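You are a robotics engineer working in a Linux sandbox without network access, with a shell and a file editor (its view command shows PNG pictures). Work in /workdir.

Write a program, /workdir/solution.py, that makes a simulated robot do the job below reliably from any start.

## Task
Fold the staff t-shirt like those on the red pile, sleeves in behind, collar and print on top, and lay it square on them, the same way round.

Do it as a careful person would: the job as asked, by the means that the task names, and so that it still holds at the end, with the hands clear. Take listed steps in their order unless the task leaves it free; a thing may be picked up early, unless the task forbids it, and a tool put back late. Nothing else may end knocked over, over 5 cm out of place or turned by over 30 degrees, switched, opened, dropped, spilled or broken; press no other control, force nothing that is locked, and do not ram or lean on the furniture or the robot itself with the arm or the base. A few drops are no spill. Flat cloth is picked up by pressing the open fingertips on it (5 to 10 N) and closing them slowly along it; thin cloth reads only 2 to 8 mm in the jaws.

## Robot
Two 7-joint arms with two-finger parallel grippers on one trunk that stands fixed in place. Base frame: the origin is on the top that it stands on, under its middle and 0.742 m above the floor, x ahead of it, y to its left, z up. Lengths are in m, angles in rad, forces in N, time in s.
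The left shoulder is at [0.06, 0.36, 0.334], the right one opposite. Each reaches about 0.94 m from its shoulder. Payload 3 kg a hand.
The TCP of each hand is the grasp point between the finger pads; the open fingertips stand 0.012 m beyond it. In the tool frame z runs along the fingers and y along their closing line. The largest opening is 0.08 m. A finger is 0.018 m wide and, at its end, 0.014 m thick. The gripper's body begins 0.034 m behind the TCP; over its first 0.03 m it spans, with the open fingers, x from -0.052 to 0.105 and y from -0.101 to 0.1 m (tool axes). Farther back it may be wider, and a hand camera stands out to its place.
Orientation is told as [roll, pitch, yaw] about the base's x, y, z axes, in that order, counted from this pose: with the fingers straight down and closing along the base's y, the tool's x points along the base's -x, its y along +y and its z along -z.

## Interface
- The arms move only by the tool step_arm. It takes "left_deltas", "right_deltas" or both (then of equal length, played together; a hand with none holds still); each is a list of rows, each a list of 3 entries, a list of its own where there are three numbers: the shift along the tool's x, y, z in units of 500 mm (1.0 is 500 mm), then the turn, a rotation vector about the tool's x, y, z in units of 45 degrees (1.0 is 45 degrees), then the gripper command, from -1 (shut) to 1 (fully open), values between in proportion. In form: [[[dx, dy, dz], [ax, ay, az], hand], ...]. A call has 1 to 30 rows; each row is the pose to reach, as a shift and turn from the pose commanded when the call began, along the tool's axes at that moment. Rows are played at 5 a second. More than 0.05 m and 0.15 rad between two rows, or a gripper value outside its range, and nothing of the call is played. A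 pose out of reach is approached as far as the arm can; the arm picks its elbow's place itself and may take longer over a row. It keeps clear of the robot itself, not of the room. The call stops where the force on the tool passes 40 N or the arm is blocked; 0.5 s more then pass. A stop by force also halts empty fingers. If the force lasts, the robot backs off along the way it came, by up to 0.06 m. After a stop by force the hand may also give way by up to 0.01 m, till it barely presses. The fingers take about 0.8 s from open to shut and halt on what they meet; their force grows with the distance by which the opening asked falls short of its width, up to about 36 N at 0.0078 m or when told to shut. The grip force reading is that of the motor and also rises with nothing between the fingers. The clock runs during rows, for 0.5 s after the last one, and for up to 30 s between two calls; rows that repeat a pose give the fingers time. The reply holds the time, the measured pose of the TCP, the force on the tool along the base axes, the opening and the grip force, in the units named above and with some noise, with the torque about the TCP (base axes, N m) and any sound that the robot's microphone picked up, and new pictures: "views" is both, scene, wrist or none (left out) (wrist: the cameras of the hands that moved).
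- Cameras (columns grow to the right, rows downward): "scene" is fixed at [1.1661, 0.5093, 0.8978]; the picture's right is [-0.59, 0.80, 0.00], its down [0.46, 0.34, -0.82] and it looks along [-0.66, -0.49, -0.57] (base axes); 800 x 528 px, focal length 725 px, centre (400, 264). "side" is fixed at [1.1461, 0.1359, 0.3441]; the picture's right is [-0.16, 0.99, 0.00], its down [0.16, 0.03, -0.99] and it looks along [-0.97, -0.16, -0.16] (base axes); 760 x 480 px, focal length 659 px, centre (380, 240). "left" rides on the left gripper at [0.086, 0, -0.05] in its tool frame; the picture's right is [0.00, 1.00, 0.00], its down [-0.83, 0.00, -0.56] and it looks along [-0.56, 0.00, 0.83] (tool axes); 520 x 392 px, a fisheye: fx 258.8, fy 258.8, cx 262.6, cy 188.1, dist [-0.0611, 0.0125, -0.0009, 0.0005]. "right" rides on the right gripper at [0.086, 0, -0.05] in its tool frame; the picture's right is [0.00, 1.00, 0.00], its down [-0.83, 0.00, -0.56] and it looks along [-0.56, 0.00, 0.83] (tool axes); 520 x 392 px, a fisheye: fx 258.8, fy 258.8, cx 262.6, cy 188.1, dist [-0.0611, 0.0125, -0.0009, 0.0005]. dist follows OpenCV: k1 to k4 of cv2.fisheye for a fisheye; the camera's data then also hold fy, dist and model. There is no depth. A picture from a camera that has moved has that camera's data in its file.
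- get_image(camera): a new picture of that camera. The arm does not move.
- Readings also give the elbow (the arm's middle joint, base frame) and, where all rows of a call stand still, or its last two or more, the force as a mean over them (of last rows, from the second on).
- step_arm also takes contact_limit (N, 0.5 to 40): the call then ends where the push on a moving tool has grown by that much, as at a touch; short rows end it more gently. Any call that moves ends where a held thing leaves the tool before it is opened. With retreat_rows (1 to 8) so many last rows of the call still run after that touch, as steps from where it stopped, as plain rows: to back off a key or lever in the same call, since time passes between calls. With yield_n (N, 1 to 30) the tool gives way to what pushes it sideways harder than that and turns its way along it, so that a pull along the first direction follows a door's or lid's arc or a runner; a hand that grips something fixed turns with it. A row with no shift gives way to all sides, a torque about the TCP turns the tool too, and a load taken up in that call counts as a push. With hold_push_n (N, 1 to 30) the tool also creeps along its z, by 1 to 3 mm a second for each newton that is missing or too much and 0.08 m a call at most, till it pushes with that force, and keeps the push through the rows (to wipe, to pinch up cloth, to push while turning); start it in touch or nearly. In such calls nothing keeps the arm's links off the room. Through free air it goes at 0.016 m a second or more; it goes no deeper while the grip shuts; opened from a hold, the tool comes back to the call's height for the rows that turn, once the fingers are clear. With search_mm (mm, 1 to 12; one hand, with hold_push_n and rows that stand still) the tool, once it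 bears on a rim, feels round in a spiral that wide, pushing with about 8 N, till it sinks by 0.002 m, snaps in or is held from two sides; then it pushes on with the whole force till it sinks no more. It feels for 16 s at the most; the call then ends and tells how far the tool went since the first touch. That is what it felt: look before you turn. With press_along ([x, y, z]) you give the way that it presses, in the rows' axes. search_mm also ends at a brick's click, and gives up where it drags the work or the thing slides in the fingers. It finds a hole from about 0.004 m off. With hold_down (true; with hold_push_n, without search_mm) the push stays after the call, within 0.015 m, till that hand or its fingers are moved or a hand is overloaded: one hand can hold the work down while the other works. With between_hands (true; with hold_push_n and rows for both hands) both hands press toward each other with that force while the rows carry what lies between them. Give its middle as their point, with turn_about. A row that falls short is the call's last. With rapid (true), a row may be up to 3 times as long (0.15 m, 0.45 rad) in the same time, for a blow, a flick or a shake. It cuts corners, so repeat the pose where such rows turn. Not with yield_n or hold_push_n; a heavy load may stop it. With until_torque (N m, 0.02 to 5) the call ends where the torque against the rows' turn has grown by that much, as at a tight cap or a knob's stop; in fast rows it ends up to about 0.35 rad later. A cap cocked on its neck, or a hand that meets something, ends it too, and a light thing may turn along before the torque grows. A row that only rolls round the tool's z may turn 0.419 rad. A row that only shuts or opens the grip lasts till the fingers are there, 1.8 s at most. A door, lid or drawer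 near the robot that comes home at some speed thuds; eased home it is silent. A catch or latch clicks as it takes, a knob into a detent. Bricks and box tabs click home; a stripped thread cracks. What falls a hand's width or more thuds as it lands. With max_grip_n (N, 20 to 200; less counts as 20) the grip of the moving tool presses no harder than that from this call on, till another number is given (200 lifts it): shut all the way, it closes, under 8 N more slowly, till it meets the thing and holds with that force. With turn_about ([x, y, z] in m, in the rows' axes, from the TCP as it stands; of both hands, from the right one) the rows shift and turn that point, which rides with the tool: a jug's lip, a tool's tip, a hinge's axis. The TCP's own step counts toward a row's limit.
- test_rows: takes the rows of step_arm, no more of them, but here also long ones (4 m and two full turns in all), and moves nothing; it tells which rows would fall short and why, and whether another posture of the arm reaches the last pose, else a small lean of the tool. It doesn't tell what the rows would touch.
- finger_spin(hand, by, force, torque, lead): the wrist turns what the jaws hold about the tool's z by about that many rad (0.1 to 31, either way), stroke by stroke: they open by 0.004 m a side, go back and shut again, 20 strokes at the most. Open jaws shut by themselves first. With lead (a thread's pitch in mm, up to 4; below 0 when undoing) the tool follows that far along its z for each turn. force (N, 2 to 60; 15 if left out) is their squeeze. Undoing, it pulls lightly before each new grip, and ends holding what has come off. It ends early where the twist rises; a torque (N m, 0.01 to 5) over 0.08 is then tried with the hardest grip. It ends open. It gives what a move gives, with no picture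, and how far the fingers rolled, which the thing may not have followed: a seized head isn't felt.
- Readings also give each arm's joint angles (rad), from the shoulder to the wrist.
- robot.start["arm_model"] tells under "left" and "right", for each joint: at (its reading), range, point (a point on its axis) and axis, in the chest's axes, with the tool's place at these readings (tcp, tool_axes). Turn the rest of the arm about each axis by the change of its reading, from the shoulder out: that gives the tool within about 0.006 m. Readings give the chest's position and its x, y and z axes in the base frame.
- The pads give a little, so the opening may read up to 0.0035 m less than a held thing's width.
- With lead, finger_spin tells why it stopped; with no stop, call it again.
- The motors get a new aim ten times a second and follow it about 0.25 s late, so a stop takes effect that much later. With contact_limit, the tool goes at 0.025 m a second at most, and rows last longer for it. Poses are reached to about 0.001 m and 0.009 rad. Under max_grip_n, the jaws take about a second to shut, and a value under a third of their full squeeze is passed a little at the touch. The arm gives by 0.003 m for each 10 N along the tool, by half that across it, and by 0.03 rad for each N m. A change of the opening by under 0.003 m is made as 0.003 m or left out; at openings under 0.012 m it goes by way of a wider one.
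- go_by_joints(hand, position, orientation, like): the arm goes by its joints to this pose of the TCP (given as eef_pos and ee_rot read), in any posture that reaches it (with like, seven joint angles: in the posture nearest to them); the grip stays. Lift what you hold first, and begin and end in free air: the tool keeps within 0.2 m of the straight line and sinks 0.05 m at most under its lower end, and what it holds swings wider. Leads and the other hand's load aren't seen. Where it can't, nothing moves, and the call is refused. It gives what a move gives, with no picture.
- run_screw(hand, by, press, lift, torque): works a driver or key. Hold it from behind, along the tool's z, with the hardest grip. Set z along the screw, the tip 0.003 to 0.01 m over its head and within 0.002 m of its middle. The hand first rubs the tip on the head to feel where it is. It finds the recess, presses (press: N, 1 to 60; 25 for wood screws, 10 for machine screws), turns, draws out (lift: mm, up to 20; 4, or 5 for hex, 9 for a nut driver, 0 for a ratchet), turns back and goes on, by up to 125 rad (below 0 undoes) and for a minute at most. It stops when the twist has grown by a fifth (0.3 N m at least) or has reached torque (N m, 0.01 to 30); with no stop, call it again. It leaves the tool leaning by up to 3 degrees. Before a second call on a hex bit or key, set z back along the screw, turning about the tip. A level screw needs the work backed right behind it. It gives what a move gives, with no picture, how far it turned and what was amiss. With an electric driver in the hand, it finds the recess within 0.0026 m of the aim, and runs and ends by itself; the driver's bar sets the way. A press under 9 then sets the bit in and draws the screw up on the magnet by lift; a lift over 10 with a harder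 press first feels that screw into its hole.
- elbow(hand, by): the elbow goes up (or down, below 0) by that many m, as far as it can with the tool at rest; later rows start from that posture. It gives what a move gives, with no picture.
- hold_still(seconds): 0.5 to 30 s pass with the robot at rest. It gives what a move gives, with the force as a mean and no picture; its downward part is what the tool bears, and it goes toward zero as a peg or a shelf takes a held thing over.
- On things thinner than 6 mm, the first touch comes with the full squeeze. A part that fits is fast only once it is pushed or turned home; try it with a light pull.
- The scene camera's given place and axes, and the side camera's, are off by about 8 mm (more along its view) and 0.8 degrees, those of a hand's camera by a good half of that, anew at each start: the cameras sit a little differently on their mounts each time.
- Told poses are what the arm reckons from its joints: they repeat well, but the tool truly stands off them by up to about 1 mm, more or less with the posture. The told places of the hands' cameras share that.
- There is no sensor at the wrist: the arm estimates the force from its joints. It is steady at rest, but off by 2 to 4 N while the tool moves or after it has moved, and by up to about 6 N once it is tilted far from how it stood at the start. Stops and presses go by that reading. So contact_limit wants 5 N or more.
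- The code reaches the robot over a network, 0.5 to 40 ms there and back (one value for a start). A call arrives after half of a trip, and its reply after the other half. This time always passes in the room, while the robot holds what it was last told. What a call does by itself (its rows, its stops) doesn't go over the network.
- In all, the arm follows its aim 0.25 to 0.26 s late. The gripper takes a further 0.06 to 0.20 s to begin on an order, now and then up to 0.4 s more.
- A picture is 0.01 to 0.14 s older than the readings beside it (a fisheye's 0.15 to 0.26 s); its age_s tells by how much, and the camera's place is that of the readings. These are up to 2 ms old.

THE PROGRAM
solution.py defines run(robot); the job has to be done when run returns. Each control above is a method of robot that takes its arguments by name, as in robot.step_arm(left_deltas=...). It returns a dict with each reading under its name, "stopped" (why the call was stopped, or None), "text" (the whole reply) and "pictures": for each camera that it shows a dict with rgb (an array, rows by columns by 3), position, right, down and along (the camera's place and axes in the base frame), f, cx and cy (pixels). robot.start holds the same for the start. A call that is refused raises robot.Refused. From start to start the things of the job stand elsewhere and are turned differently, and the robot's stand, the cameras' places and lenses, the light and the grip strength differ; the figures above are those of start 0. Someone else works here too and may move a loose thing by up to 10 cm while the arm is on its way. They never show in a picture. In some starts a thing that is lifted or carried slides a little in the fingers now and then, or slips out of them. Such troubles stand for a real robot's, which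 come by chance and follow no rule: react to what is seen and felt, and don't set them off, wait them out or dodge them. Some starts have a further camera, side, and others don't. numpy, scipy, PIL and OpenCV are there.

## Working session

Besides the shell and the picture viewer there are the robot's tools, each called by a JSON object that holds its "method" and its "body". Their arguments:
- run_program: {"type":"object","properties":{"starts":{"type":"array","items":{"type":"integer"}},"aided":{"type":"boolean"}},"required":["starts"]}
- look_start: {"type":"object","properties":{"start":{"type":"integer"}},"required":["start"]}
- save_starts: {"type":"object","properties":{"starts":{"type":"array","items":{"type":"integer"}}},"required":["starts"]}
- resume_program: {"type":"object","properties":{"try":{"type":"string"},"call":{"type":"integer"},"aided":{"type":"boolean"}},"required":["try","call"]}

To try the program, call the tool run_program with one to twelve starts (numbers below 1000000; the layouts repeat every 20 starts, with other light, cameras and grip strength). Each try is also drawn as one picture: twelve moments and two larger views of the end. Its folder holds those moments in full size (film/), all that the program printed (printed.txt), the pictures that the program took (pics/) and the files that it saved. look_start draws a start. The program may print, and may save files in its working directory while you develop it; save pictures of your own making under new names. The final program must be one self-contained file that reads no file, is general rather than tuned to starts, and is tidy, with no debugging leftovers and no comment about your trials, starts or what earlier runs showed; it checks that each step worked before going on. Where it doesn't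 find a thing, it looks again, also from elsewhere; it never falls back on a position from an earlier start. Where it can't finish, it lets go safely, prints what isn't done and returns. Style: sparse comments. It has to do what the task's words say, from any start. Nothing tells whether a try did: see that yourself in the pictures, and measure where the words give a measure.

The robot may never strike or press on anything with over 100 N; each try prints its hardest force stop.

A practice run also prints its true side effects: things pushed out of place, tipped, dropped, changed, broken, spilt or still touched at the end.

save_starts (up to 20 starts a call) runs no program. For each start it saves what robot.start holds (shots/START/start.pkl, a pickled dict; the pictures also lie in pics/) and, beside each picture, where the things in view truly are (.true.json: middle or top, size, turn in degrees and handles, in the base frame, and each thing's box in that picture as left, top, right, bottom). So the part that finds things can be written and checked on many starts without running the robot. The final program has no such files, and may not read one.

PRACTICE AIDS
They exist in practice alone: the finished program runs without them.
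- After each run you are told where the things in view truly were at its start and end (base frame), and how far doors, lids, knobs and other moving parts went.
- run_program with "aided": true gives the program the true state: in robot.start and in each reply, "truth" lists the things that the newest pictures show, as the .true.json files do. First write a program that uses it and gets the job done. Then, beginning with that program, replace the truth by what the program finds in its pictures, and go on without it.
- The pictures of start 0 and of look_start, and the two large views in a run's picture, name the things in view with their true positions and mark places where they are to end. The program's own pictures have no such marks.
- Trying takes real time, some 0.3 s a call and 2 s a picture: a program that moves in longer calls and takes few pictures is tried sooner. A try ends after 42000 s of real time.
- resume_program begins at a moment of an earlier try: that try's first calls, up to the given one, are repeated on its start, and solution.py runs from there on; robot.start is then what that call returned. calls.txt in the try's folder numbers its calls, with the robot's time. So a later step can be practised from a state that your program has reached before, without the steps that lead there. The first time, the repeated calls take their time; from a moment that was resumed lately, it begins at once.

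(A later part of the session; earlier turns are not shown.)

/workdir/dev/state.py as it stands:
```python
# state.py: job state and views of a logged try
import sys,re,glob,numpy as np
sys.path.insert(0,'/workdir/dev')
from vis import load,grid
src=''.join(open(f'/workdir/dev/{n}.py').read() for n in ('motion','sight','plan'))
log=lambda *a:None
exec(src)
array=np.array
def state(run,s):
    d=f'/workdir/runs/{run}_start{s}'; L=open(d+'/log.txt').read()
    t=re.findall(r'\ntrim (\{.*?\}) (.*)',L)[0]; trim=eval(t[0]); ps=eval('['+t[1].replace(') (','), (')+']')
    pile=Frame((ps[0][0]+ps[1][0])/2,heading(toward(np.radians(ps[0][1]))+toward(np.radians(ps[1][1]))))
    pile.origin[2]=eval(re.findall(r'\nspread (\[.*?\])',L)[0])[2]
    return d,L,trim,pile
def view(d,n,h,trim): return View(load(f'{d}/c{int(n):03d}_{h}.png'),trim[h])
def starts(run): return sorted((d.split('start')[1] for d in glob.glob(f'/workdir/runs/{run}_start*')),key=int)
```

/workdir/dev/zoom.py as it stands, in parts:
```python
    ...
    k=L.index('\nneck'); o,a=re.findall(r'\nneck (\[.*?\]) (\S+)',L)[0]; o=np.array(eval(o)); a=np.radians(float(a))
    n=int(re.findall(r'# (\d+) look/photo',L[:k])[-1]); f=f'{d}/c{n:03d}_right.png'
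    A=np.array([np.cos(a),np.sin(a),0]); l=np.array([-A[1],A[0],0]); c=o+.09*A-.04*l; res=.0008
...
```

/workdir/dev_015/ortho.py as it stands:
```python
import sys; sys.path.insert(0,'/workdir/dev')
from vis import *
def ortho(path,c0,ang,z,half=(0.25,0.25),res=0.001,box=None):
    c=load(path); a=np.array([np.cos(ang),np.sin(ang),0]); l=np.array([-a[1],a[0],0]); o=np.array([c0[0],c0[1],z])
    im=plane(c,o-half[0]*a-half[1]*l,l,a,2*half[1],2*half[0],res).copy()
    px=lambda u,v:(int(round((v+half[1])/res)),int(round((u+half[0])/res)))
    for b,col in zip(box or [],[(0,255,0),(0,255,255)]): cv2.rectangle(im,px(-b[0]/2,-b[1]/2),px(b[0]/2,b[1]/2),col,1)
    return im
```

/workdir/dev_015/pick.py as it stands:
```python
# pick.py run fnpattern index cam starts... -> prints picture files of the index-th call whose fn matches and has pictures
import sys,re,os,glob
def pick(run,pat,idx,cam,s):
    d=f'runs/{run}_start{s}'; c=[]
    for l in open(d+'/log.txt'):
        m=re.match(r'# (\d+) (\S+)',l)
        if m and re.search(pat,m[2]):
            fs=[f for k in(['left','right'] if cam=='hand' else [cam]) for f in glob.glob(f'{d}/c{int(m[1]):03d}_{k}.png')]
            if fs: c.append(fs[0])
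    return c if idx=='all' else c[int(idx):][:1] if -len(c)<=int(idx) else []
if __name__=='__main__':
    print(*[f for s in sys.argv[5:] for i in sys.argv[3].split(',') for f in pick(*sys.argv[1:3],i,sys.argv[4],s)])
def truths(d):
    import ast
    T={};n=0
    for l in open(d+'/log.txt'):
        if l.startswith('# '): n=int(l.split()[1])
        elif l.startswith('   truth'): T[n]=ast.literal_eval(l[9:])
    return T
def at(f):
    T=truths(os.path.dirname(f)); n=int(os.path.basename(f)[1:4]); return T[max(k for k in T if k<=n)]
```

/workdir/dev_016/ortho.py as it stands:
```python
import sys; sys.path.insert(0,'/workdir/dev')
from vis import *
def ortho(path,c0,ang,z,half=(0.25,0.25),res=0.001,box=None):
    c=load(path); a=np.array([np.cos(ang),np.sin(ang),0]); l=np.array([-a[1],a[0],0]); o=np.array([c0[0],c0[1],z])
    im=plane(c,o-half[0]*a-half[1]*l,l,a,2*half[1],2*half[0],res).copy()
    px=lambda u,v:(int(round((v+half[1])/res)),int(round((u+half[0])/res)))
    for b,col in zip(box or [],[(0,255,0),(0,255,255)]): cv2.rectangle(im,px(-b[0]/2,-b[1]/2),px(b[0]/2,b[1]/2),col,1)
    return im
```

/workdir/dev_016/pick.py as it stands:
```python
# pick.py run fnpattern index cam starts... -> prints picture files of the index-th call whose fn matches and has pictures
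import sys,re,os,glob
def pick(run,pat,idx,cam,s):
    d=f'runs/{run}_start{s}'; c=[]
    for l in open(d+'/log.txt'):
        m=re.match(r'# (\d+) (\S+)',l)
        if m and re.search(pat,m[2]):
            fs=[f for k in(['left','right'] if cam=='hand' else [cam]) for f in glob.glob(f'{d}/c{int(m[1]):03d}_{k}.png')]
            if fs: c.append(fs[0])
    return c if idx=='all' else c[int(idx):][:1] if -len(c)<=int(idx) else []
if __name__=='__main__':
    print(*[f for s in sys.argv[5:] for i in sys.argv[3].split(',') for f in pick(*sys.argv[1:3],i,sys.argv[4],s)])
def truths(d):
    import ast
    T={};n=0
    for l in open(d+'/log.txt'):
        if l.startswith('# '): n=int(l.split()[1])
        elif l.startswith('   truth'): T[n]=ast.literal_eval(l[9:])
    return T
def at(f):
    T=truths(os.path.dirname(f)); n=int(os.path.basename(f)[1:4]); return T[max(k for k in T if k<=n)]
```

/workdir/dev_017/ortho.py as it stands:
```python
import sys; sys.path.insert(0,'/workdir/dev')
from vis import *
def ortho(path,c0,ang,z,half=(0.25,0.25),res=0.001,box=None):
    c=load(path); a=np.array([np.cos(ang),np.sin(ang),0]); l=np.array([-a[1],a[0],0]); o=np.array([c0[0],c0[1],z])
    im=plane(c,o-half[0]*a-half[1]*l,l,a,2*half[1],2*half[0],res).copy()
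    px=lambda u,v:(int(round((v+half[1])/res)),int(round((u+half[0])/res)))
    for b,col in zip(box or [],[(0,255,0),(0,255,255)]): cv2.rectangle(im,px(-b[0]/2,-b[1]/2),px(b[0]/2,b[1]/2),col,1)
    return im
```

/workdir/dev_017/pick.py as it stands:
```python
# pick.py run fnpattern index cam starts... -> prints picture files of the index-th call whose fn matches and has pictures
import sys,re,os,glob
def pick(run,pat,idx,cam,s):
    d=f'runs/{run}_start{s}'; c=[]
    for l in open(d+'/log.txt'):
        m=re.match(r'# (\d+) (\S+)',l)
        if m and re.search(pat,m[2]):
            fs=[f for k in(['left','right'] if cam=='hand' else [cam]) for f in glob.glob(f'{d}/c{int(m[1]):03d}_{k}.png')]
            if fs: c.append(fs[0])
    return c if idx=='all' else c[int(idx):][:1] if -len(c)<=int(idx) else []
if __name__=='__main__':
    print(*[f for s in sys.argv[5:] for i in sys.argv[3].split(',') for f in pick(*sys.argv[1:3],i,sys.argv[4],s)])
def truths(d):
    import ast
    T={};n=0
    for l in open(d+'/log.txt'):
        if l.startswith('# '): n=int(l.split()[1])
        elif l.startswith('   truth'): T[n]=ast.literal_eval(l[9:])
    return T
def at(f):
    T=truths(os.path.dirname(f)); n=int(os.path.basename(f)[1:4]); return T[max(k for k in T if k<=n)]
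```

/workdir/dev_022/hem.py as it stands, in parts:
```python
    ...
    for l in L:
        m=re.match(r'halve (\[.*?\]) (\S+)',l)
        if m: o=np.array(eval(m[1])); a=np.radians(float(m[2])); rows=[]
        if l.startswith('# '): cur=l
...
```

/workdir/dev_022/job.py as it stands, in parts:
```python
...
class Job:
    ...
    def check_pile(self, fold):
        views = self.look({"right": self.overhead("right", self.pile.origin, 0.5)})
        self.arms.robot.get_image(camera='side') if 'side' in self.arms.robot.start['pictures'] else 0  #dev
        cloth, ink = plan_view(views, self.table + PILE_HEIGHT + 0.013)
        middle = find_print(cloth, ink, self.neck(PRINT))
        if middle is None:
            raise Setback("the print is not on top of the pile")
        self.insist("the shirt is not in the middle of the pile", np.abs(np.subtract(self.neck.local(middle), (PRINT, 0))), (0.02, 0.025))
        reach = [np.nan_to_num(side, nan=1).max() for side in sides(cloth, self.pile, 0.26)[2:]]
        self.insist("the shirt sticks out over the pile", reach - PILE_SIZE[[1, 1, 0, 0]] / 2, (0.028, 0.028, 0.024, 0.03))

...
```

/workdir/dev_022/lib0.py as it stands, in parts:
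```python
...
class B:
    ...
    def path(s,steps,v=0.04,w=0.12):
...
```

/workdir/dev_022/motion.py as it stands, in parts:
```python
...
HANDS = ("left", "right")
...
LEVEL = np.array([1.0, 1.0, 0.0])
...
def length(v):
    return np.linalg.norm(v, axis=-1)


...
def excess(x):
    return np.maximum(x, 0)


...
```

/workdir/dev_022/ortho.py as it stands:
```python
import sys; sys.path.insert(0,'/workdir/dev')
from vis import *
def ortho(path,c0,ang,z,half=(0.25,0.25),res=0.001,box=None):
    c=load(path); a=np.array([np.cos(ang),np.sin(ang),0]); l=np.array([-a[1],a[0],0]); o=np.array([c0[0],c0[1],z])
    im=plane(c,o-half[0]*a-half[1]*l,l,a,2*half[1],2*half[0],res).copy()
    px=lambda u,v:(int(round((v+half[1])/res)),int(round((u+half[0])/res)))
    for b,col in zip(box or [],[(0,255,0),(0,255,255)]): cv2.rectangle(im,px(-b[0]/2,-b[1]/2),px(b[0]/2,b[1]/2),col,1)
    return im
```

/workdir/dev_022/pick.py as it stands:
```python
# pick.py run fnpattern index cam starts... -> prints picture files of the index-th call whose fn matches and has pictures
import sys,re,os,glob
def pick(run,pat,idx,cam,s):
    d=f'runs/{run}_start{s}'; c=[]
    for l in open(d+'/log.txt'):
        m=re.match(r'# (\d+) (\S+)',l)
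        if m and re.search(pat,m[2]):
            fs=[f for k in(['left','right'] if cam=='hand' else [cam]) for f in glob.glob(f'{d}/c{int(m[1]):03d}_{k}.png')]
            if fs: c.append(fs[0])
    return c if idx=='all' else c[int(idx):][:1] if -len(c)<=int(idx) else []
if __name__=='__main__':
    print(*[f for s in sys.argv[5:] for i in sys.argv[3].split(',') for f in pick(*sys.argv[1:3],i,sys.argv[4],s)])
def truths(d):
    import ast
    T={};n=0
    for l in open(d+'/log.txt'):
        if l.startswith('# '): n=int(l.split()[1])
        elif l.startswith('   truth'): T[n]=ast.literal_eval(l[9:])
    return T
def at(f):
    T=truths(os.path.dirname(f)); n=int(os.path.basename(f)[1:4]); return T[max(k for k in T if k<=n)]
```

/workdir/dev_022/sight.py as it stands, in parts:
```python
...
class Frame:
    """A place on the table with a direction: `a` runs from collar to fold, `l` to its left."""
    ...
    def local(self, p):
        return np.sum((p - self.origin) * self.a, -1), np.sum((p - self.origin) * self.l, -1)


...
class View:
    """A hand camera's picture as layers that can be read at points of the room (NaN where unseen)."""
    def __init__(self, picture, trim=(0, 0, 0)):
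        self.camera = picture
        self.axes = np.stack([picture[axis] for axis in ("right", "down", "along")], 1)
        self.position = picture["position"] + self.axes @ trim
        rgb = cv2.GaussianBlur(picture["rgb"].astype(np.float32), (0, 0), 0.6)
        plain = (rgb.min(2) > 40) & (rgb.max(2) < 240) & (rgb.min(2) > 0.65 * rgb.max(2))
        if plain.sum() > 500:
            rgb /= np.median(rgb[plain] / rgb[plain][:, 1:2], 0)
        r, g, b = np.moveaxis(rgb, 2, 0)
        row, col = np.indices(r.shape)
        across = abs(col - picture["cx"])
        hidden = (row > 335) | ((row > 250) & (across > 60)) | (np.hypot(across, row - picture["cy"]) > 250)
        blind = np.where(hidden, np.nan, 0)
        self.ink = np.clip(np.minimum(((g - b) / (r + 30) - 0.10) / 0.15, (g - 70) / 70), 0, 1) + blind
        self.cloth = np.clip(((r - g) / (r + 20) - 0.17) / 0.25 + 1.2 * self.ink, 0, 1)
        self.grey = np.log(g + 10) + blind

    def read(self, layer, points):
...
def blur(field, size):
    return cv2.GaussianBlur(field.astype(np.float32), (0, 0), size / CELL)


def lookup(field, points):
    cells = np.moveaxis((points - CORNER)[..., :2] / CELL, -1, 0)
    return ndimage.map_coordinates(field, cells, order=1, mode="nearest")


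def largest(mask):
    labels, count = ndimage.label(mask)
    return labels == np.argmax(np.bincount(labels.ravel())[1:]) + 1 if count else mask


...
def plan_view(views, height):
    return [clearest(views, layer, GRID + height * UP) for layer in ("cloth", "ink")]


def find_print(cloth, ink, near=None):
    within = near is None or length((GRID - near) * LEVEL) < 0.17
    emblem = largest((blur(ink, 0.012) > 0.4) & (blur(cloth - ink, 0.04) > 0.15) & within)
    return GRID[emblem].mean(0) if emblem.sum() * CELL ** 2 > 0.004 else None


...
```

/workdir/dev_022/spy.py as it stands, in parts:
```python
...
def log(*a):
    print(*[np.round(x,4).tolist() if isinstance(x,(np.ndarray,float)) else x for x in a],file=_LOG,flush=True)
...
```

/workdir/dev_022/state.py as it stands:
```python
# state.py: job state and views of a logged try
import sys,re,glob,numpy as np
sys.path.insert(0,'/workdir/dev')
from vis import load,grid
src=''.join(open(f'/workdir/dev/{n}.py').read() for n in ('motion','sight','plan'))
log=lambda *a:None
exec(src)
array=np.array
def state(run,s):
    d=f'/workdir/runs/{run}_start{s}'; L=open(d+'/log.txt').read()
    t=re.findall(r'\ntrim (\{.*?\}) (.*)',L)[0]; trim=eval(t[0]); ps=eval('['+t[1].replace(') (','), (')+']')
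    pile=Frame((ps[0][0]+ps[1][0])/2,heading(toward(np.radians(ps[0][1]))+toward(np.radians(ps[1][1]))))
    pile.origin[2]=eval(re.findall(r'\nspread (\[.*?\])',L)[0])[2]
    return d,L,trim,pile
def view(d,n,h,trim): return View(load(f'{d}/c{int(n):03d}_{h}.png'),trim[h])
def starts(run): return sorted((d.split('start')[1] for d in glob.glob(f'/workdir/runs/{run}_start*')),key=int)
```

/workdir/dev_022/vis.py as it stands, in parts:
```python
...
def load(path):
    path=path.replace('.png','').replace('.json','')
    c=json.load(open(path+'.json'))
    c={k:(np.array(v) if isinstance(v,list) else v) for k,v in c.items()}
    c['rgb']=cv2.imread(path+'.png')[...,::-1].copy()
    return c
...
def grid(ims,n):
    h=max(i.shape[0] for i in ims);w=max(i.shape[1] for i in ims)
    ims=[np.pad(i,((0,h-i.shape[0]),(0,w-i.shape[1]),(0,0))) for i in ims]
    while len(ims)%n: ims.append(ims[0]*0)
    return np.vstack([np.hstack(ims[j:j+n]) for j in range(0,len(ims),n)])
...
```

View /workdir/v/a.jpg

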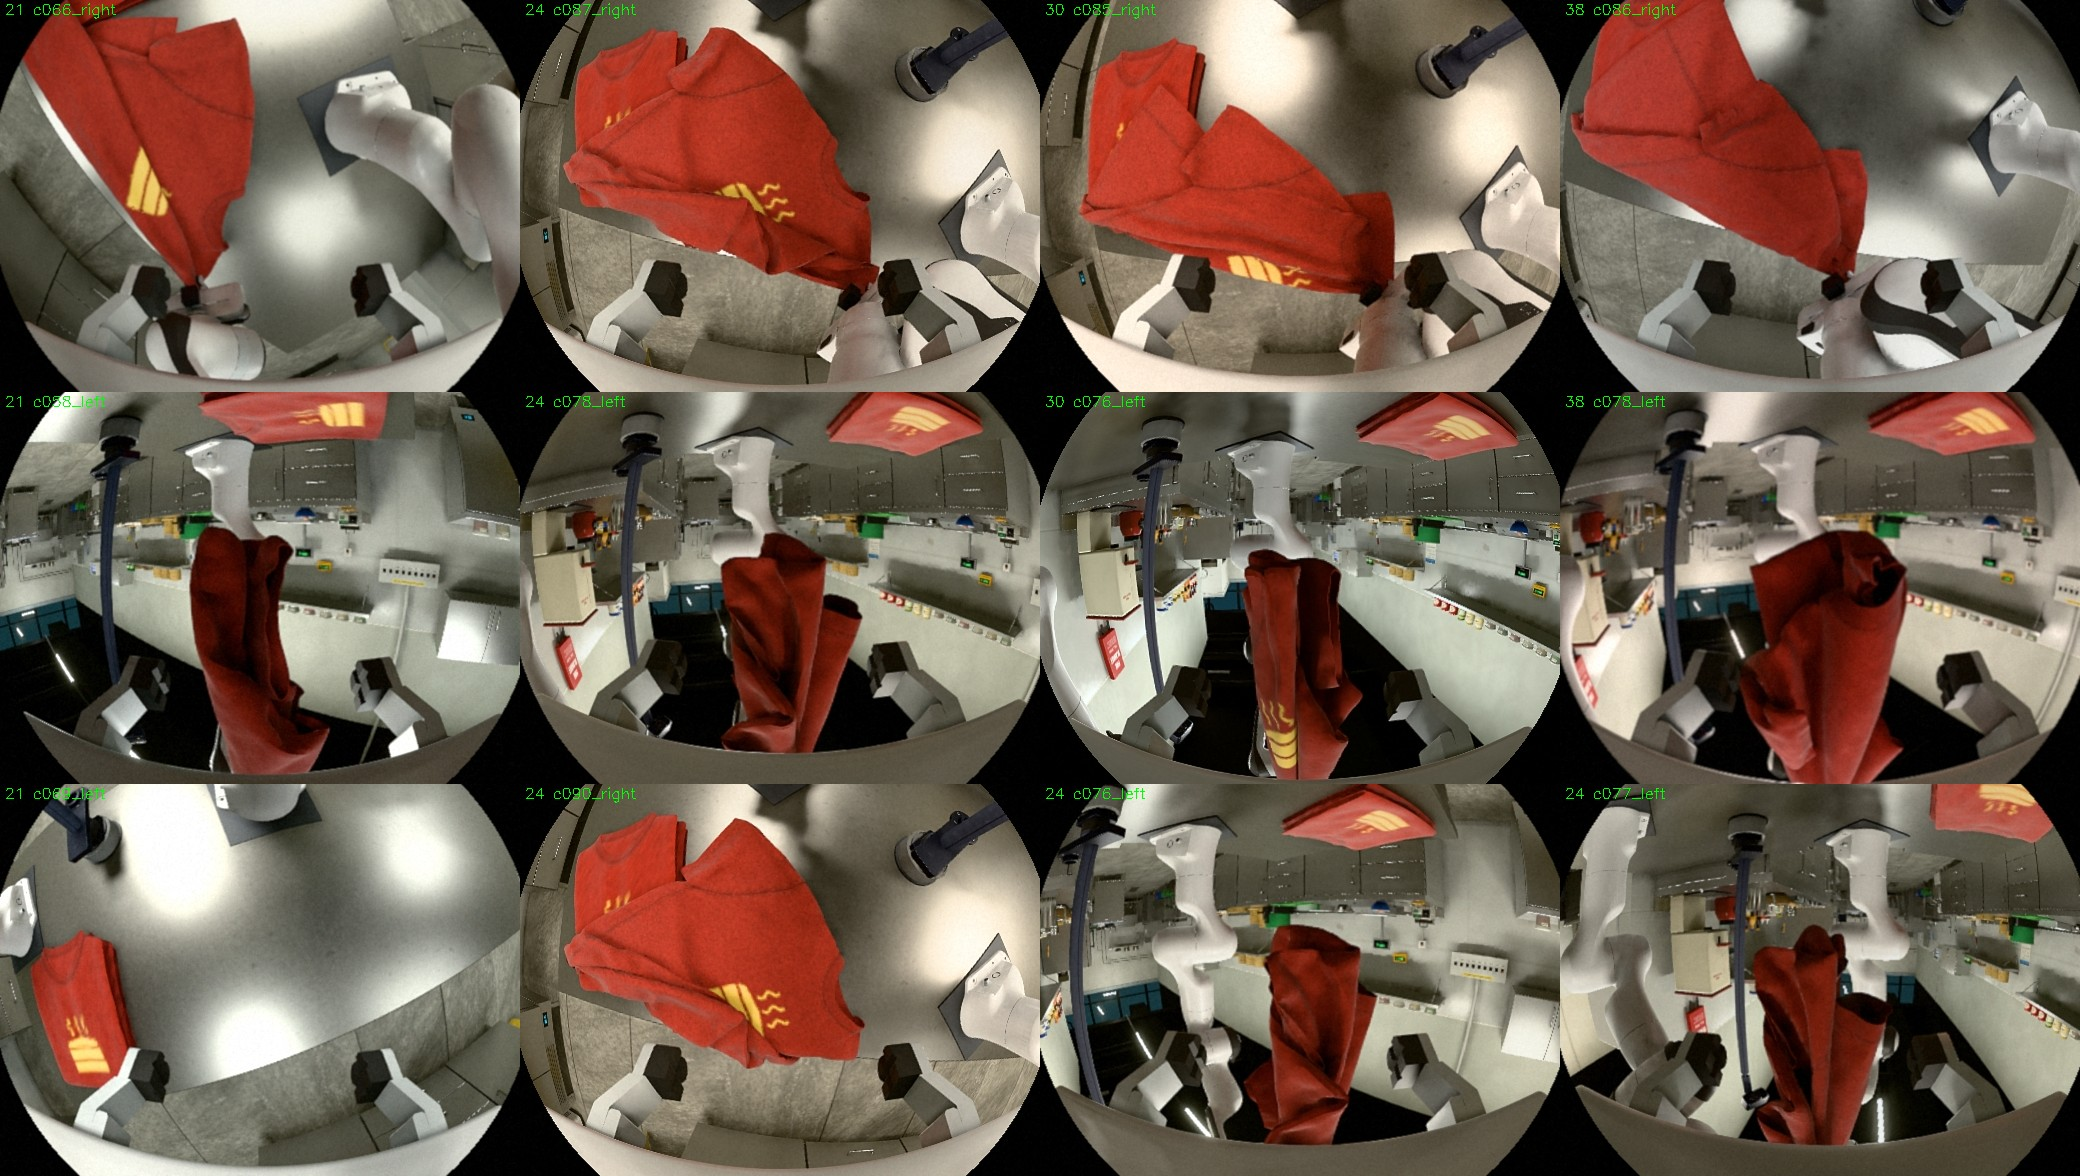

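```bash
cd /workdir
cat dev/side.py dev/tilt.py; for d in runs/022_start*; do echo $d $(grep truth $d/log.txt | tail -1 | cut -c1-420); done | head -3; ls runs/022_start2[07]/*side* runs/022_start3*/*side*; ls runs/022_start20/film
```

```text
# side.py run [starts]: crops of the last scene/side pictures round the pile -> v/a.jpg
import sys,re,glob; sys.path.insert(0,'dev')
from vis import *
run=sys.argv[1]; ims=[]
for s in sys.argv[2:] or sorted((d.split('start')[1] for d in glob.glob(f'runs/{run}_start*')),key=int):
    P=[t for t in json.load(open(f'shots/{int(s)%20}/pics/000_scene.true.json'))['things'] if t['name'].startswith('folded')][0]
    for cam in ('scene','side'):
        fs=sorted(glob.glob(f'runs/{run}_start{s}/c*_{cam}.png'))
        if not fs: continue
        c=load(fs[-1]); p=np.array([*P['centre'][:2],.04]); u,v=project(c,p); r=c['f']*.27/np.linalg.norm(p-c['position'])
        im=cv2.warpAffine(c['rgb'],np.array([[240/r,0,240-240/r*u],[0,240/r,150-240/r*v]]),(480,300),flags=cv2.INTER_CUBIC)
        cv2.putText(im,s,(5,25),0,.9,(0,255,0),2); ims.append(im)
cv2.imwrite('v/a.jpg',grid(ims,4)[...,::-1],[1,90])
# tilt.py run: pitch of each hand about its closing line (camera side up = +) / roll at crease pinch, hang, end
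import sys; sys.path.insert(0,'/workdir/dev')
from state import *
from pick import truths
run=sys.argv[1]
for s in sys.argv[2:] or starts(run):
    d,L,trim,pile=state(run,s)
    if '\ncrease' not in L: continue
    T=L[L.rindex('\ncrease'):]; out=[]
    for h in ('right','left'):
        out.append(h[0]+':')
        for n,fn in re.findall(r'# (\d+) (\S+)',T):
            if 'look' in fn or not glob.glob(f'{d}/c{int(n):03d}_{h}.png'): continue
            R=view(d,n,h,trim).axes@CAMERA_AXES.T; out.append('%5.2f/%5.2f'%(np.arcsin(R[2,0]),np.arcsin(R[2,1])))
    t=truths(d); t=t[max(t)]
    print('%3s'%s,*out,'thick %.1f mean %.1f'%(100*(t['top_z']-pile.origin[2]-.04),100*(t['centre'][2]-pile.origin[2]-.04)))
runs/022_start20 truth {'name': 'staff t-shirt', 'centre': [0.409, -0.134, 0.048], 'corners': [[0.205, -0.062, 0.047], [0.266, -0.313, 0.043], [0.599, -0.184, 0.051], [0.537, 0.029, 0.055]], 'top_z': 0.076, 'own_corners': [[0.296, -0.174, 0.042], [0.301, -0.13, 0.044], [0.365, -0.202, 0.045], [0.317, -0.084, 0.037]], 'lies_open': 0.28, 'neck': [0.234, -0.188, 0.038]}
runs/022_start21 truth {'name': 'staff t-shirt', 'centre': [0.628, 0.254, -0.718], 'corners': [[0.535, 0.319, -0.713], [0.56, 0.096, -0.734], [0.847, 0.228, -0.717], [0.689, 0.413, -0.734]], 'top_z': -0.663, 'own_corners': [[0.811, 0.206, -0.736], [0.641, 0.377, -0.705], [0.647, 0.299, -0.694], [0.688, 0.411, -0.743]], 'lies_open': 0.18, 'neck': [0.585, 0.303, -0.738]}
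runs/022_start24 truth {'name': 'staff t-shirt', 'centre': [0.461, -0.072, -0.002], 'corners': [[0.229, -0.288, -0.004], [0.701, -0.375, 0.01], [0.538, 0.099, -0.022], [0.359, 0.218, -0.005]], 'top_z': 0.068, 'own_corners': [[0.703, -0.318, 0.021], [0.547, -0.071, -0.004], [0.451, 0.146, -0.203], [0.219, -0.264, -0.004]], 'lies_open': 0.48, 'neck': [0.291, 0.075, -0.004]}
runs/022_start20/c055_side.json
runs/022_start20/c055_side.png
runs/022_start27/c055_side.json
runs/022_start27/c055_side.png
runs/022_start30/c055_side.json
runs/022_start30/c055_side.png
runs/022_start31/c056_side.json
runs/022_start31/c056_side.png
runs/022_start34/c054_side.json
runs/022_start34/c054_side.png
runs/022_start35/c059_side.json
runs/022_start35/c059_side.png
runs/022_start38/c057_side.json
runs/022_start38/c057_side.png
00_0s.png
01_13s.png
02_27s.png
03_42s.png
04_61s.png
05_83s.png
06_101s.png
07_119s.png
08_143s.png
09_158s.png
10_179s.png
11_193s.png
```

```bash
cd /workdir && cat > dev/end.py <<'E'
# end.py run [starts]: true corners (cm) in the true pile frame at the first check, thickness
import sys,re,ast,json,glob,numpy as np; sys.path.insert(0,'dev')
from pick import truths
run=sys.argv[1]
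for s in sys.argv[2:] or sorted((d.split('start')[1] for d in glob.glob(f'runs/{run}_start*')),key=int):
    d=f'runs/{run}_start{s}'; L=open(d+'/log.txt').read()
    if 'middle of the pile' not in L: continue
    m=re.findall(r'   pile (.*)',L)
    P=ast.literal_eval(m[0]) if m else {'centre':[.355,-.071,.023],'yaw':103} if s=='26' else [t for t in json.load(open(f'shots/{int(s)%20}/pics/000_scene.true.json'))['things'] if t['name'].startswith('folded')][0]
    a=np.radians(P['yaw']-90); R=np.array([[np.cos(a),np.sin(a),0],[-np.sin(a),np.cos(a),0],[0,0,1]]); T=truths(d)
    n=int(re.findall(r'# (\d+) look/photo',L[:L.index('middle of the pile')])[-1]); t=T[n]
    f=lambda p:'(%5.1f,%5.1f,%3.1f)'%tuple(100*(R@(np.array(p)-P['centre'])-[0,0,.01]))
    print(s,*re.findall(r"'t': (\S+), 'lean': ([\d.]+)",L)[:1],*map(f,t['corners']),'N',f(t['neck']),'C',f(t['centre']),'top %.1f'%(100*(t['top_z']-P['centre'][2]-.01)))
    print('     ',*[n+f(c) for n,c in zip(('H0','H1','S2','S3'),t['own_corners'])])
E
python3 dev/end.py 022; python3 dev/side.py 022 20 27 31 34 35 29 && cp v/a.jpg v/b.jpg
```

```text
20 ('0.002', '0.15') (-16.3, 13.6,1.3) (-17.9,-12.2,0.7) ( 17.8, -9.6,2.0) ( 17.6, 12.7,1.8) N (-17.4,  0.7,-0.0) C (  1.1,  0.7,1.2) top 4.3
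      H0(-11.0,  0.0,0.4) H1( -9.2,  4.1,0.6) S2( -5.3, -4.7,0.7) S3( -6.2,  8.0,-0.1)
24 ('0.002', '0.15') (-16.5, 15.2,0.6) (-16.7,-14.0,-0.2) ( 17.8,-11.0,2.6) ( 17.2, 14.0,1.6) N (-18.2,  0.7,-0.2) C (  1.2,  1.3,0.9) top 4.4
      H0( -9.1,  1.1,0.6) H1(-10.5,  5.0,-0.2) S2( -6.4,  7.7,1.0) S3( -6.0,  6.3,-0.3)
26 ('0.005', '0.35') (-15.8,-12.4,1.3) ( 17.7,-13.3,1.9) ( 17.1, 13.3,1.7) (-13.1, 15.3,1.9) N (-15.3, -2.1,0.2) C (  2.0,  0.5,1.4) top 4.3
      H0( -7.9,  3.7,0.2) H1(-10.7,  8.7,0.6) S2( -6.2, -0.2,1.4) S3( -1.5,  5.3,0.1)
27 ('0.002', '0.15') (-15.6, 14.0,0.9) (-15.9,-13.8,0.4) ( 17.6,-10.5,3.1) ( 18.3, 12.7,1.4) N (-17.0,  0.9,-0.0) C (  1.4,  0.1,1.1) top 4.9
      H0(-11.0,  0.1,-0.0) H1(-11.3,  5.3,0.2) S2( -4.5, -4.6,0.8) S3( -4.6,  3.8,-0.1)
29 ('0.002', '0.15') (-19.1,-11.9,0.6) ( 16.4,-11.7,2.3) ( 18.3, 12.5,2.9) (-15.1, 12.8,0.8) N (-14.8,  0.3,0.2) C (  0.8,  0.2,1.3) top 4.5
      H0(-10.4, -0.3,1.0) H1( -7.9,  4.3,1.3) S2( -4.0, -4.3,1.4) S3( -4.6,  4.4,0.1)
30 ('0.005', '0.35') (-18.5,-10.8,1.2) ( 16.9,-12.2,2.5) ( 18.2, 12.4,1.9) (-15.7, 13.2,1.0) N (-17.6, -1.7,-0.2) C (  1.2,  0.5,1.0) top 4.5
      H0( -8.6,  2.6,-0.2) H1( -9.5,  5.5,0.2) S2( -4.4, -2.5,1.9) S3( -4.0,  3.7,-0.3)
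31 ('0.005', '0.15') (-14.4, 14.7,1.7) (-16.7,-13.9,1.1) ( 16.6,-12.8,2.7) ( 17.8, 12.9,3.0) N (-16.7,  0.3,0.3) C (  1.0,  0.0,1.3) top 4.4
      H0(-12.3, -1.7,0.2) H1( -9.2,  5.5,1.5) S2( -4.2, -2.9,2.1) S3( -6.5,  5.8,0.2)
34 ('0.002', '0.35') (-14.9, 14.9,1.2) (-16.5,-14.1,0.7) ( 17.3,-10.0,2.6) ( 17.8, 13.1,1.7) N (-16.8,  0.4,0.2) C (  0.9,  0.5,1.3) top 4.1
      H0(-12.8, -2.3,0.2) H1( -9.1,  4.1,0.5) S2( -5.2, -3.0,0.9) S3( -6.2,  6.0,0.1)
35 ('0.005', '0.35') (-15.7, 14.8,2.5) (-16.8,-13.6,1.3) ( 15.5,-12.3,2.4) ( 18.0, 12.7,2.7) N (-17.8,  2.0,1.0) C (  0.4,  0.3,2.1) top 5.3
      H0(-12.0, -0.2,0.9) H1(-10.7,  4.9,1.7) S2( -4.8, -1.0,2.7) S3( -7.9,  5.0,0.9)
38 ('0.005', '0.15') (-15.4, 14.9,1.2) (-18.3,-10.9,0.5) ( 16.5,-12.9,3.5) ( 18.4, 13.8,1.9) N (-17.9, -0.1,0.5) C (  1.2,  0.7,1.6) top 4.2
      H0( -9.2,  1.7,1.5) H1( -8.8,  5.3,1.3) S2( -2.9, -1.6,2.6) S3( -4.2,  4.2,0.4)
```

View /workdir/v/b.jpg

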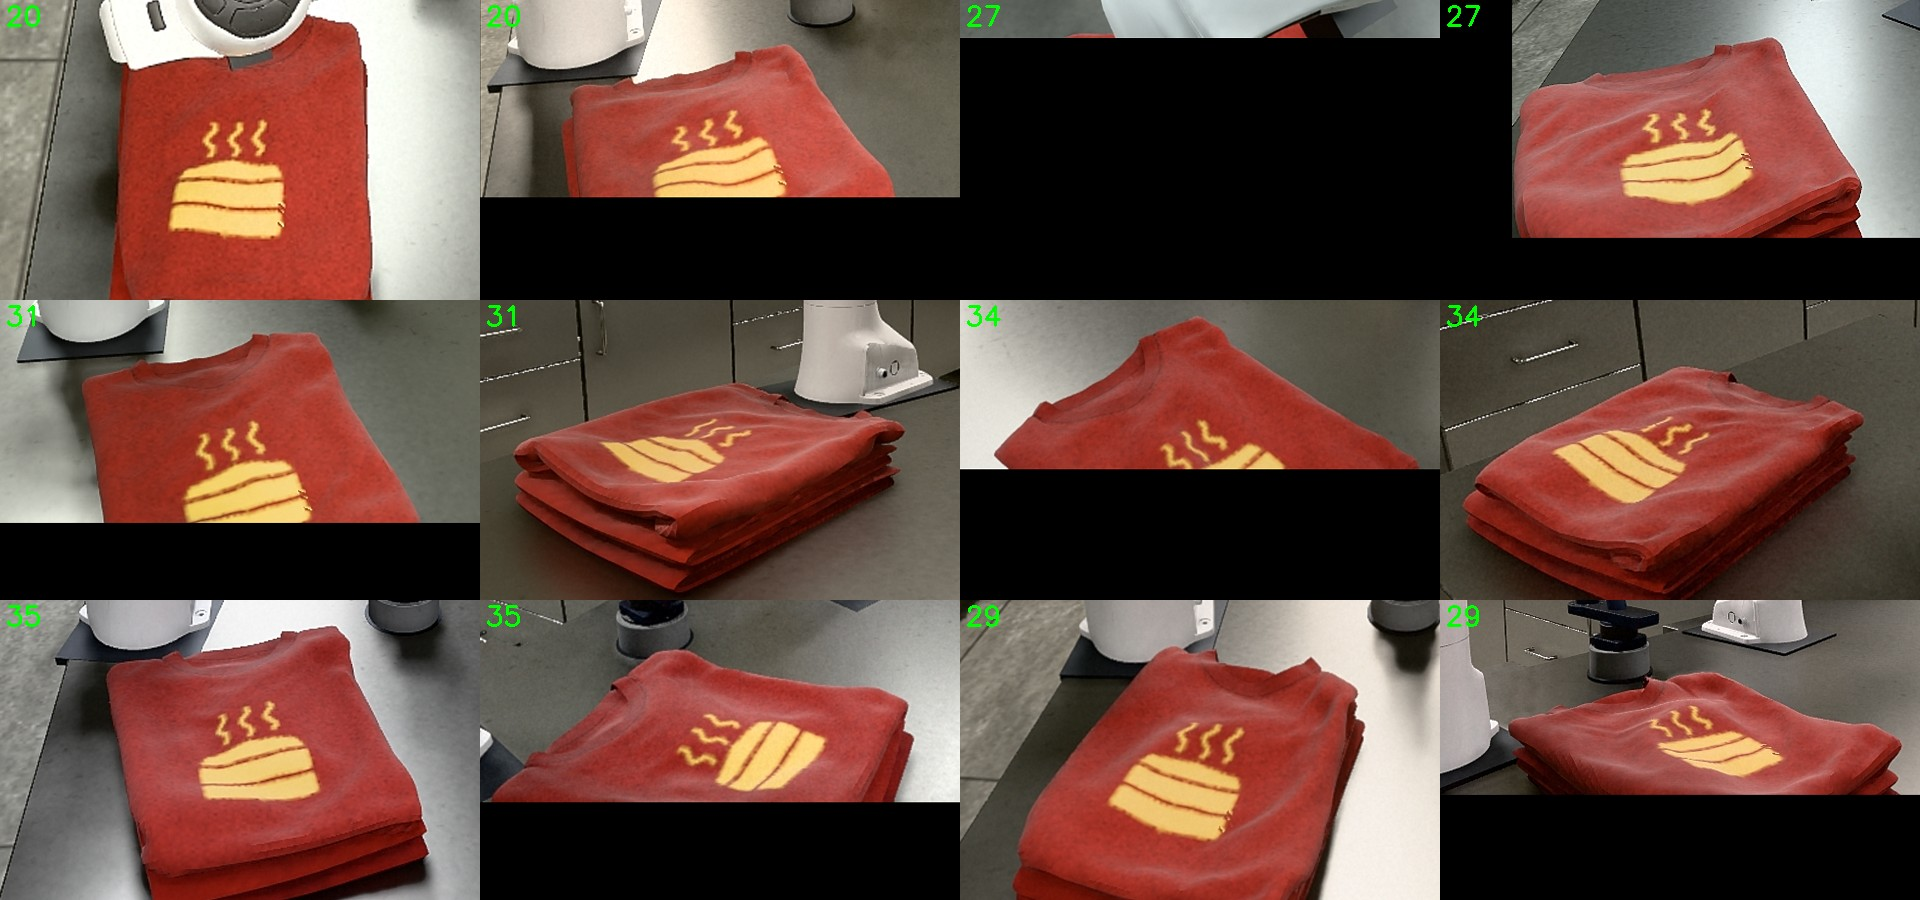

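```bash
cd /workdir && cat > /tmp/a.py <<'E'
import sys; sys.path.insert(0,'/workdir/dev')
from state import *
from ortho import ortho
ims=[]
for s in ('24','26','30','38'):
    d,L,trim,pile=state('022',s)
    n=int(re.findall(r'# (\d+) look/photo',L[:L.index('middle of the pile')])[-1]); v=view(d,n,'right',trim)
    P={'centre':[.355,-.071,.023],'yaw':103} if s=='26' else [t for t in __import__('json').load(open(f'/workdir/shots/{int(s)%20}/pics/000_scene.true.json'))['things'] if t['name'].startswith('folded')][0]
    ims.append(ortho(f'{d}/c{n:03d}_right.png',P['centre'],np.radians(P['yaw']-90),.05,(.24,.2),box=[(.372,.286)]))
    cloth,ink=plan_view([v],pile.origin[2]+.053)
    a,b=np.meshgrid(np.arange(-.24,.24,.001),np.arange(-.2,.2,.001),indexing='ij')
    ims.append(np.dstack([(255*lookup(f,pile(a,b))).astype('uint8') for f in (cloth,cloth,ink)]))
cv2.imwrite('/workdir/v/a.jpg',grid(ims,4)[...,::-1])
E
python3 /tmp/a.py
```

```text
(no output)
```

View /workdir/v/a.jpg

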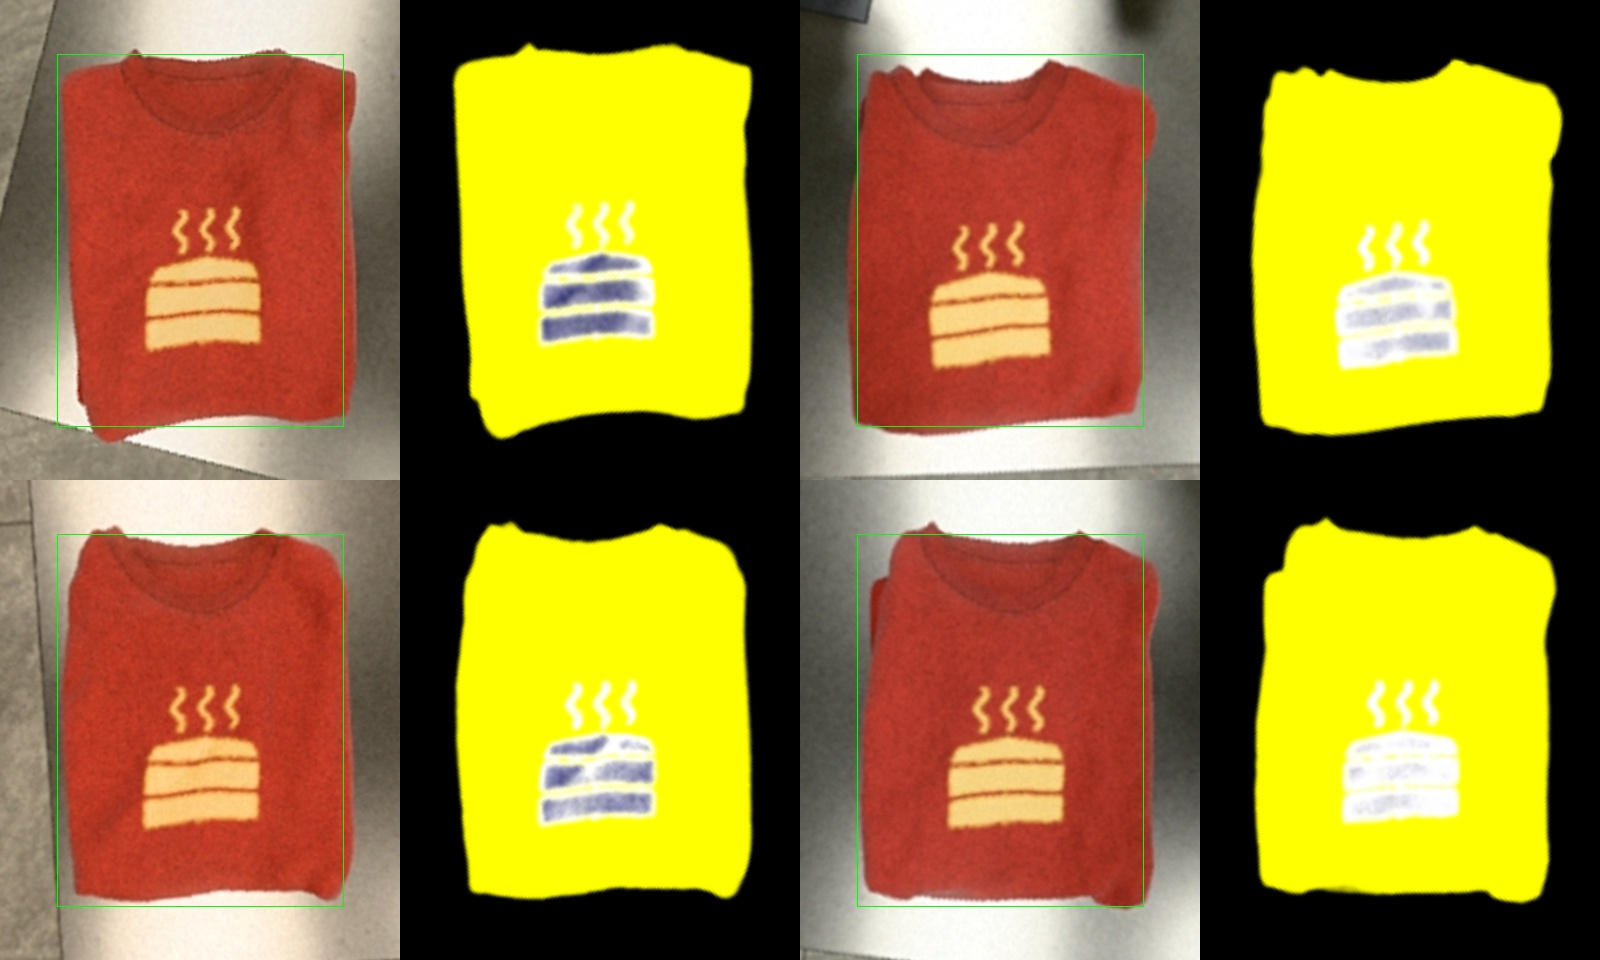

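```bash
cd /workdir && cat > /tmp/b.py <<'E'
import sys; sys.path.insert(0,'/workdir/dev')
from state import *
def feats(pic):
    rgb = cv2.GaussianBlur(pic["rgb"].astype(np.float32), (0, 0), 0.6)
    plain = (rgb.min(2) > 40) & (rgb.max(2) < 240) & (rgb.min(2) > 0.65 * rgb.max(2))
    w=np.median(rgb[plain] / rgb[plain][:, 1:2], 0); rgb/=w
    return np.moveaxis(rgb,2,0),w
for run in ('017','022'):
  for s in starts(run):
    d,L,trim,pile=state(run,s); out=[]
    ns=[(2,'right'),(3,'right'),(4,'left')]
    for key in ('\nhorn','middle of the pile'):
        if key in L:
            n=int(re.findall(r'# (\d+) look/photo',L[:L.index(key)])[-1]); ns+=[(n,h) for h in HANDS if glob.glob(f'{d}/c{n:03d}_{h}.png') and abs(load(f'{d}/c{n:03d}_{h}.png')['position'][1])<.55]
    for n,h in ns:
        pic=load(f'{d}/c{n:03d}_{h}.png'); (r,g,b),w=feats(pic); v=View(pic); ok=~np.isnan(v.ink)
        R=(r-g)/(r+20); Y=(g-b)/(r+30); red=(R>.3)&ok
        full=ndimage.binary_fill_holes(red); pr=ndimage.binary_erosion(full&~red,iterations=2); bg=~ndimage.binary_dilation(full|(v.ink>.9),iterations=5)&ok&(g>100); rd=ndimage.binary_erosion(red,iterations=3)
        out.append('%.2f|%.2f|%.2f'%(np.percentile(Y[pr],5) if pr.any() else np.nan,np.percentile(Y[bg],99.5),np.percentile(R[rd],1)))
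    print(run,s,*out)
E
python3 /tmp/b.py
```

```text
017 2 0.29|0.02|0.45 0.29|0.02|0.45 0.31|0.04|0.44 0.35|0.02|0.56
017 3 0.36|0.04|0.43 0.34|0.04|0.44 0.33|0.03|0.43 0.28|0.04|0.51
017 4 0.32|0.04|0.45 0.31|0.04|0.44 0.32|0.03|0.47 0.29|0.05|0.56
017 5 0.24|0.02|0.48 0.24|0.03|0.47 0.29|0.04|0.47 0.24|0.03|0.52
017 8 0.30|0.03|0.42 0.26|0.03|0.46 0.25|0.08|0.49 0.18|0.05|0.52
017 9 0.25|0.03|0.44 0.29|0.04|0.44 0.25|0.05|0.42 0.26|0.05|0.49
017 12 0.29|0.03|0.47 0.28|0.04|0.48 0.28|0.03|0.45 0.29|0.04|0.52
017 13 0.25|0.05|0.45 0.36|0.03|0.44 0.21|0.05|0.44 0.21|0.05|0.49
017 15 0.30|0.04|0.44 0.33|0.03|0.44 0.27|0.02|0.45 0.26|0.02|0.51Traceback (most recent call last):
  File "/tmp/b.py", line 16, in <module>
    pic=load(f'{d}/c{n:03d}_{h}.png'); (r,g,b),w=feats(pic); v=View(pic); ok=~np.isnan(v.ink)
  File "/workdir/dev/vis.py", line 4, in load
    c=json.load(open(path+'.json'))
                ~~~~^^^^^^^^^^^^^^
FileNotFoundError: [Errno 2] No such file or directory: '/workdir/runs/017_start16/c003_right.json'
```

```bash
cd /workdir && sed -i "s/    for n,h in ns:/    for n,h in [(n,h) for n,h in ns if glob.glob(f'{d}\/c{n:03d}_{h}.png')]:/; s/('017','022')/('022',)/" /tmp/b.py && python3 /tmp/b.py
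```

```text
022 20 0.26|0.05|0.43 0.28|0.04|0.43 0.22|0.04|0.46 0.22|0.05|0.52 0.23|0.03|0.53
022 21 0.32|0.05|0.44 0.35|0.04|0.44 0.31|0.05|0.45 0.30|0.05|0.52
022 24 0.19|0.04|0.48 0.19|0.04|0.44 0.22|0.09|0.45 0.17|0.05|0.51 0.18|0.04|0.51
022 26 0.24|0.04|0.44 0.31|0.04|0.43 0.23|0.03|0.45 0.23|0.04|0.50 0.22|0.04|0.51
022 27 0.28|0.03|0.45 0.28|0.03|0.44 0.31|0.03|0.45 0.28|0.04|0.51 0.26|0.03|0.53
022 29 0.31|0.03|0.44 0.35|0.04|0.43 0.31|0.03|0.44 0.30|0.04|0.54 0.28|0.03|0.52
022 30 0.21|0.04|0.47 0.21|0.04|0.47 0.25|0.03|0.45 0.20|0.04|0.50 0.20|0.05|0.51
022 31 0.28|0.03|0.43 0.33|0.03|0.43 0.25|0.02|0.46 0.23|0.02|0.51 0.23|0.04|0.54
022 34 0.31|0.02|0.46 0.31|0.03|0.47 0.32|0.02|0.46 0.29|0.03|0.53 0.30|0.03|0.54
022 35 0.32|0.03|0.45 0.35|0.04|0.45 0.30|0.03|0.45 0.29|0.04|0.55 0.30|0.03|0.53
022 38 0.27|0.03|0.44 0.26|0.03|0.46 0.27|0.15|0.45 0.26|0.03|0.51 0.24|0.03|0.52
022 39 0.27|0.03|0.45 0.34|0.03|0.45 0.25|0.03|0.45 0.28|0.03|0.50
```

```bash
cd /workdir && cat > /tmp/c.py <<'E'
import sys,json; sys.path.insert(0,'/workdir/dev')
from state import *
from pick import truths
A=[];B=[]
for run in ('017','022'):
  for s in starts(run):
    d,L,trim,pile=state(run,s)
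    ns=[int(n) for n in re.findall(r'# (\d+) look/photo',L)[1:3]]
    m=[find_print(*plan_view([view(d,n,'right',trim)],pile.origin[2]+.04),pile(.083)) for n in ns]
    A.append([*pile.local(np.mean(m,0)),length(m[0]-m[1])])
    if '\ncrease' in L and (run,s) not in(('022','21'),('017','9'),('017','19'),('017','2'),('017','5')):
        n=int(re.findall(r'# (\d+) look/photo',L[:L.index('\nhorn')])[-1]); h=[h for h in HANDS if glob.glob(f'{d}/c{n:03d}_{h}.png') and abs(load(f'{d}/c{n:03d}_{h}.png')['position'][1])<.55][0]
        o,a=re.findall(r'\nhalve (\[.*?\]) (\S+)',L)[0]; c=np.array(eval(re.findall(r'\ncrease (\[.*?\])',L)[0])); f=Frame(c,np.radians(float(a)))
        m=find_print(*plan_view([view(d,n,h,trim)],pile.origin[2]+.012),f(.238)); B.append(length((m-c)*LEVEL))
print(np.round(np.mean(A,0),4),np.round(np.std(A,0),4),np.round(B,3),np.mean(B),np.std(B))
E
python3 /tmp/c.py
python3 - <<'E'
s=open('/workdir/dev/sight.py').read()
s=s.replace("""        self.ink = np.clip(np.minimum(((g - b) / (r + 30) - 0.10) / 0.15, (g - 70) / 70), 0, 1) + blind
        self.cloth = np.clip(((r - g) / (r + 20) - 0.17) / 0.25 + 1.2 * self.ink, 0, 1)
""","""        self.ink = excess((g - b) / (r + 30) - 0.06) * np.clip(g / 70 - 1, 0, 1) + blind
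        self.cloth = np.minimum(excess((r - g) / (r + 20) - 0.17) / 0.25 + self.ink / 0.1, 1)
""")
s=s.replace("""    emblem = largest((blur(ink, 0.012) > 0.4) & (blur(cloth - ink, 0.04) > 0.15) & within)
""","""    yellow = blur(ink, 0.012) * (blur(cloth * (ink < 0.04), 0.04) > 0.15) * within
    emblem = largest(yellow > max(0.04, 0.55 * yellow.max()))
""")
open('/workdir/dev/sight.py','w').write(s)
E
python3 /tmp/c.py; python3 /tmp/a.py
```

```text
[ 0.0828 -0.0007  0.0003] [0.0018 0.0004 0.0002] [0.239 0.237 0.251 0.235 0.237 0.235 0.235 0.239 0.232 0.241 0.243 0.24
 0.229 0.237 0.231 0.237 0.227 0.239] 0.23683859594471826 0.005366397642054839
[ 0.0848 -0.0004  0.0022] [0.0006 0.0005 0.0021] [0.241 0.237 0.252 0.237 0.239 0.237 0.235 0.24  0.234 0.242 0.245 0.242
 0.232 0.238 0.232 0.238 0.228 0.24 ] 0.23821570187749064 0.005206125381624904
```

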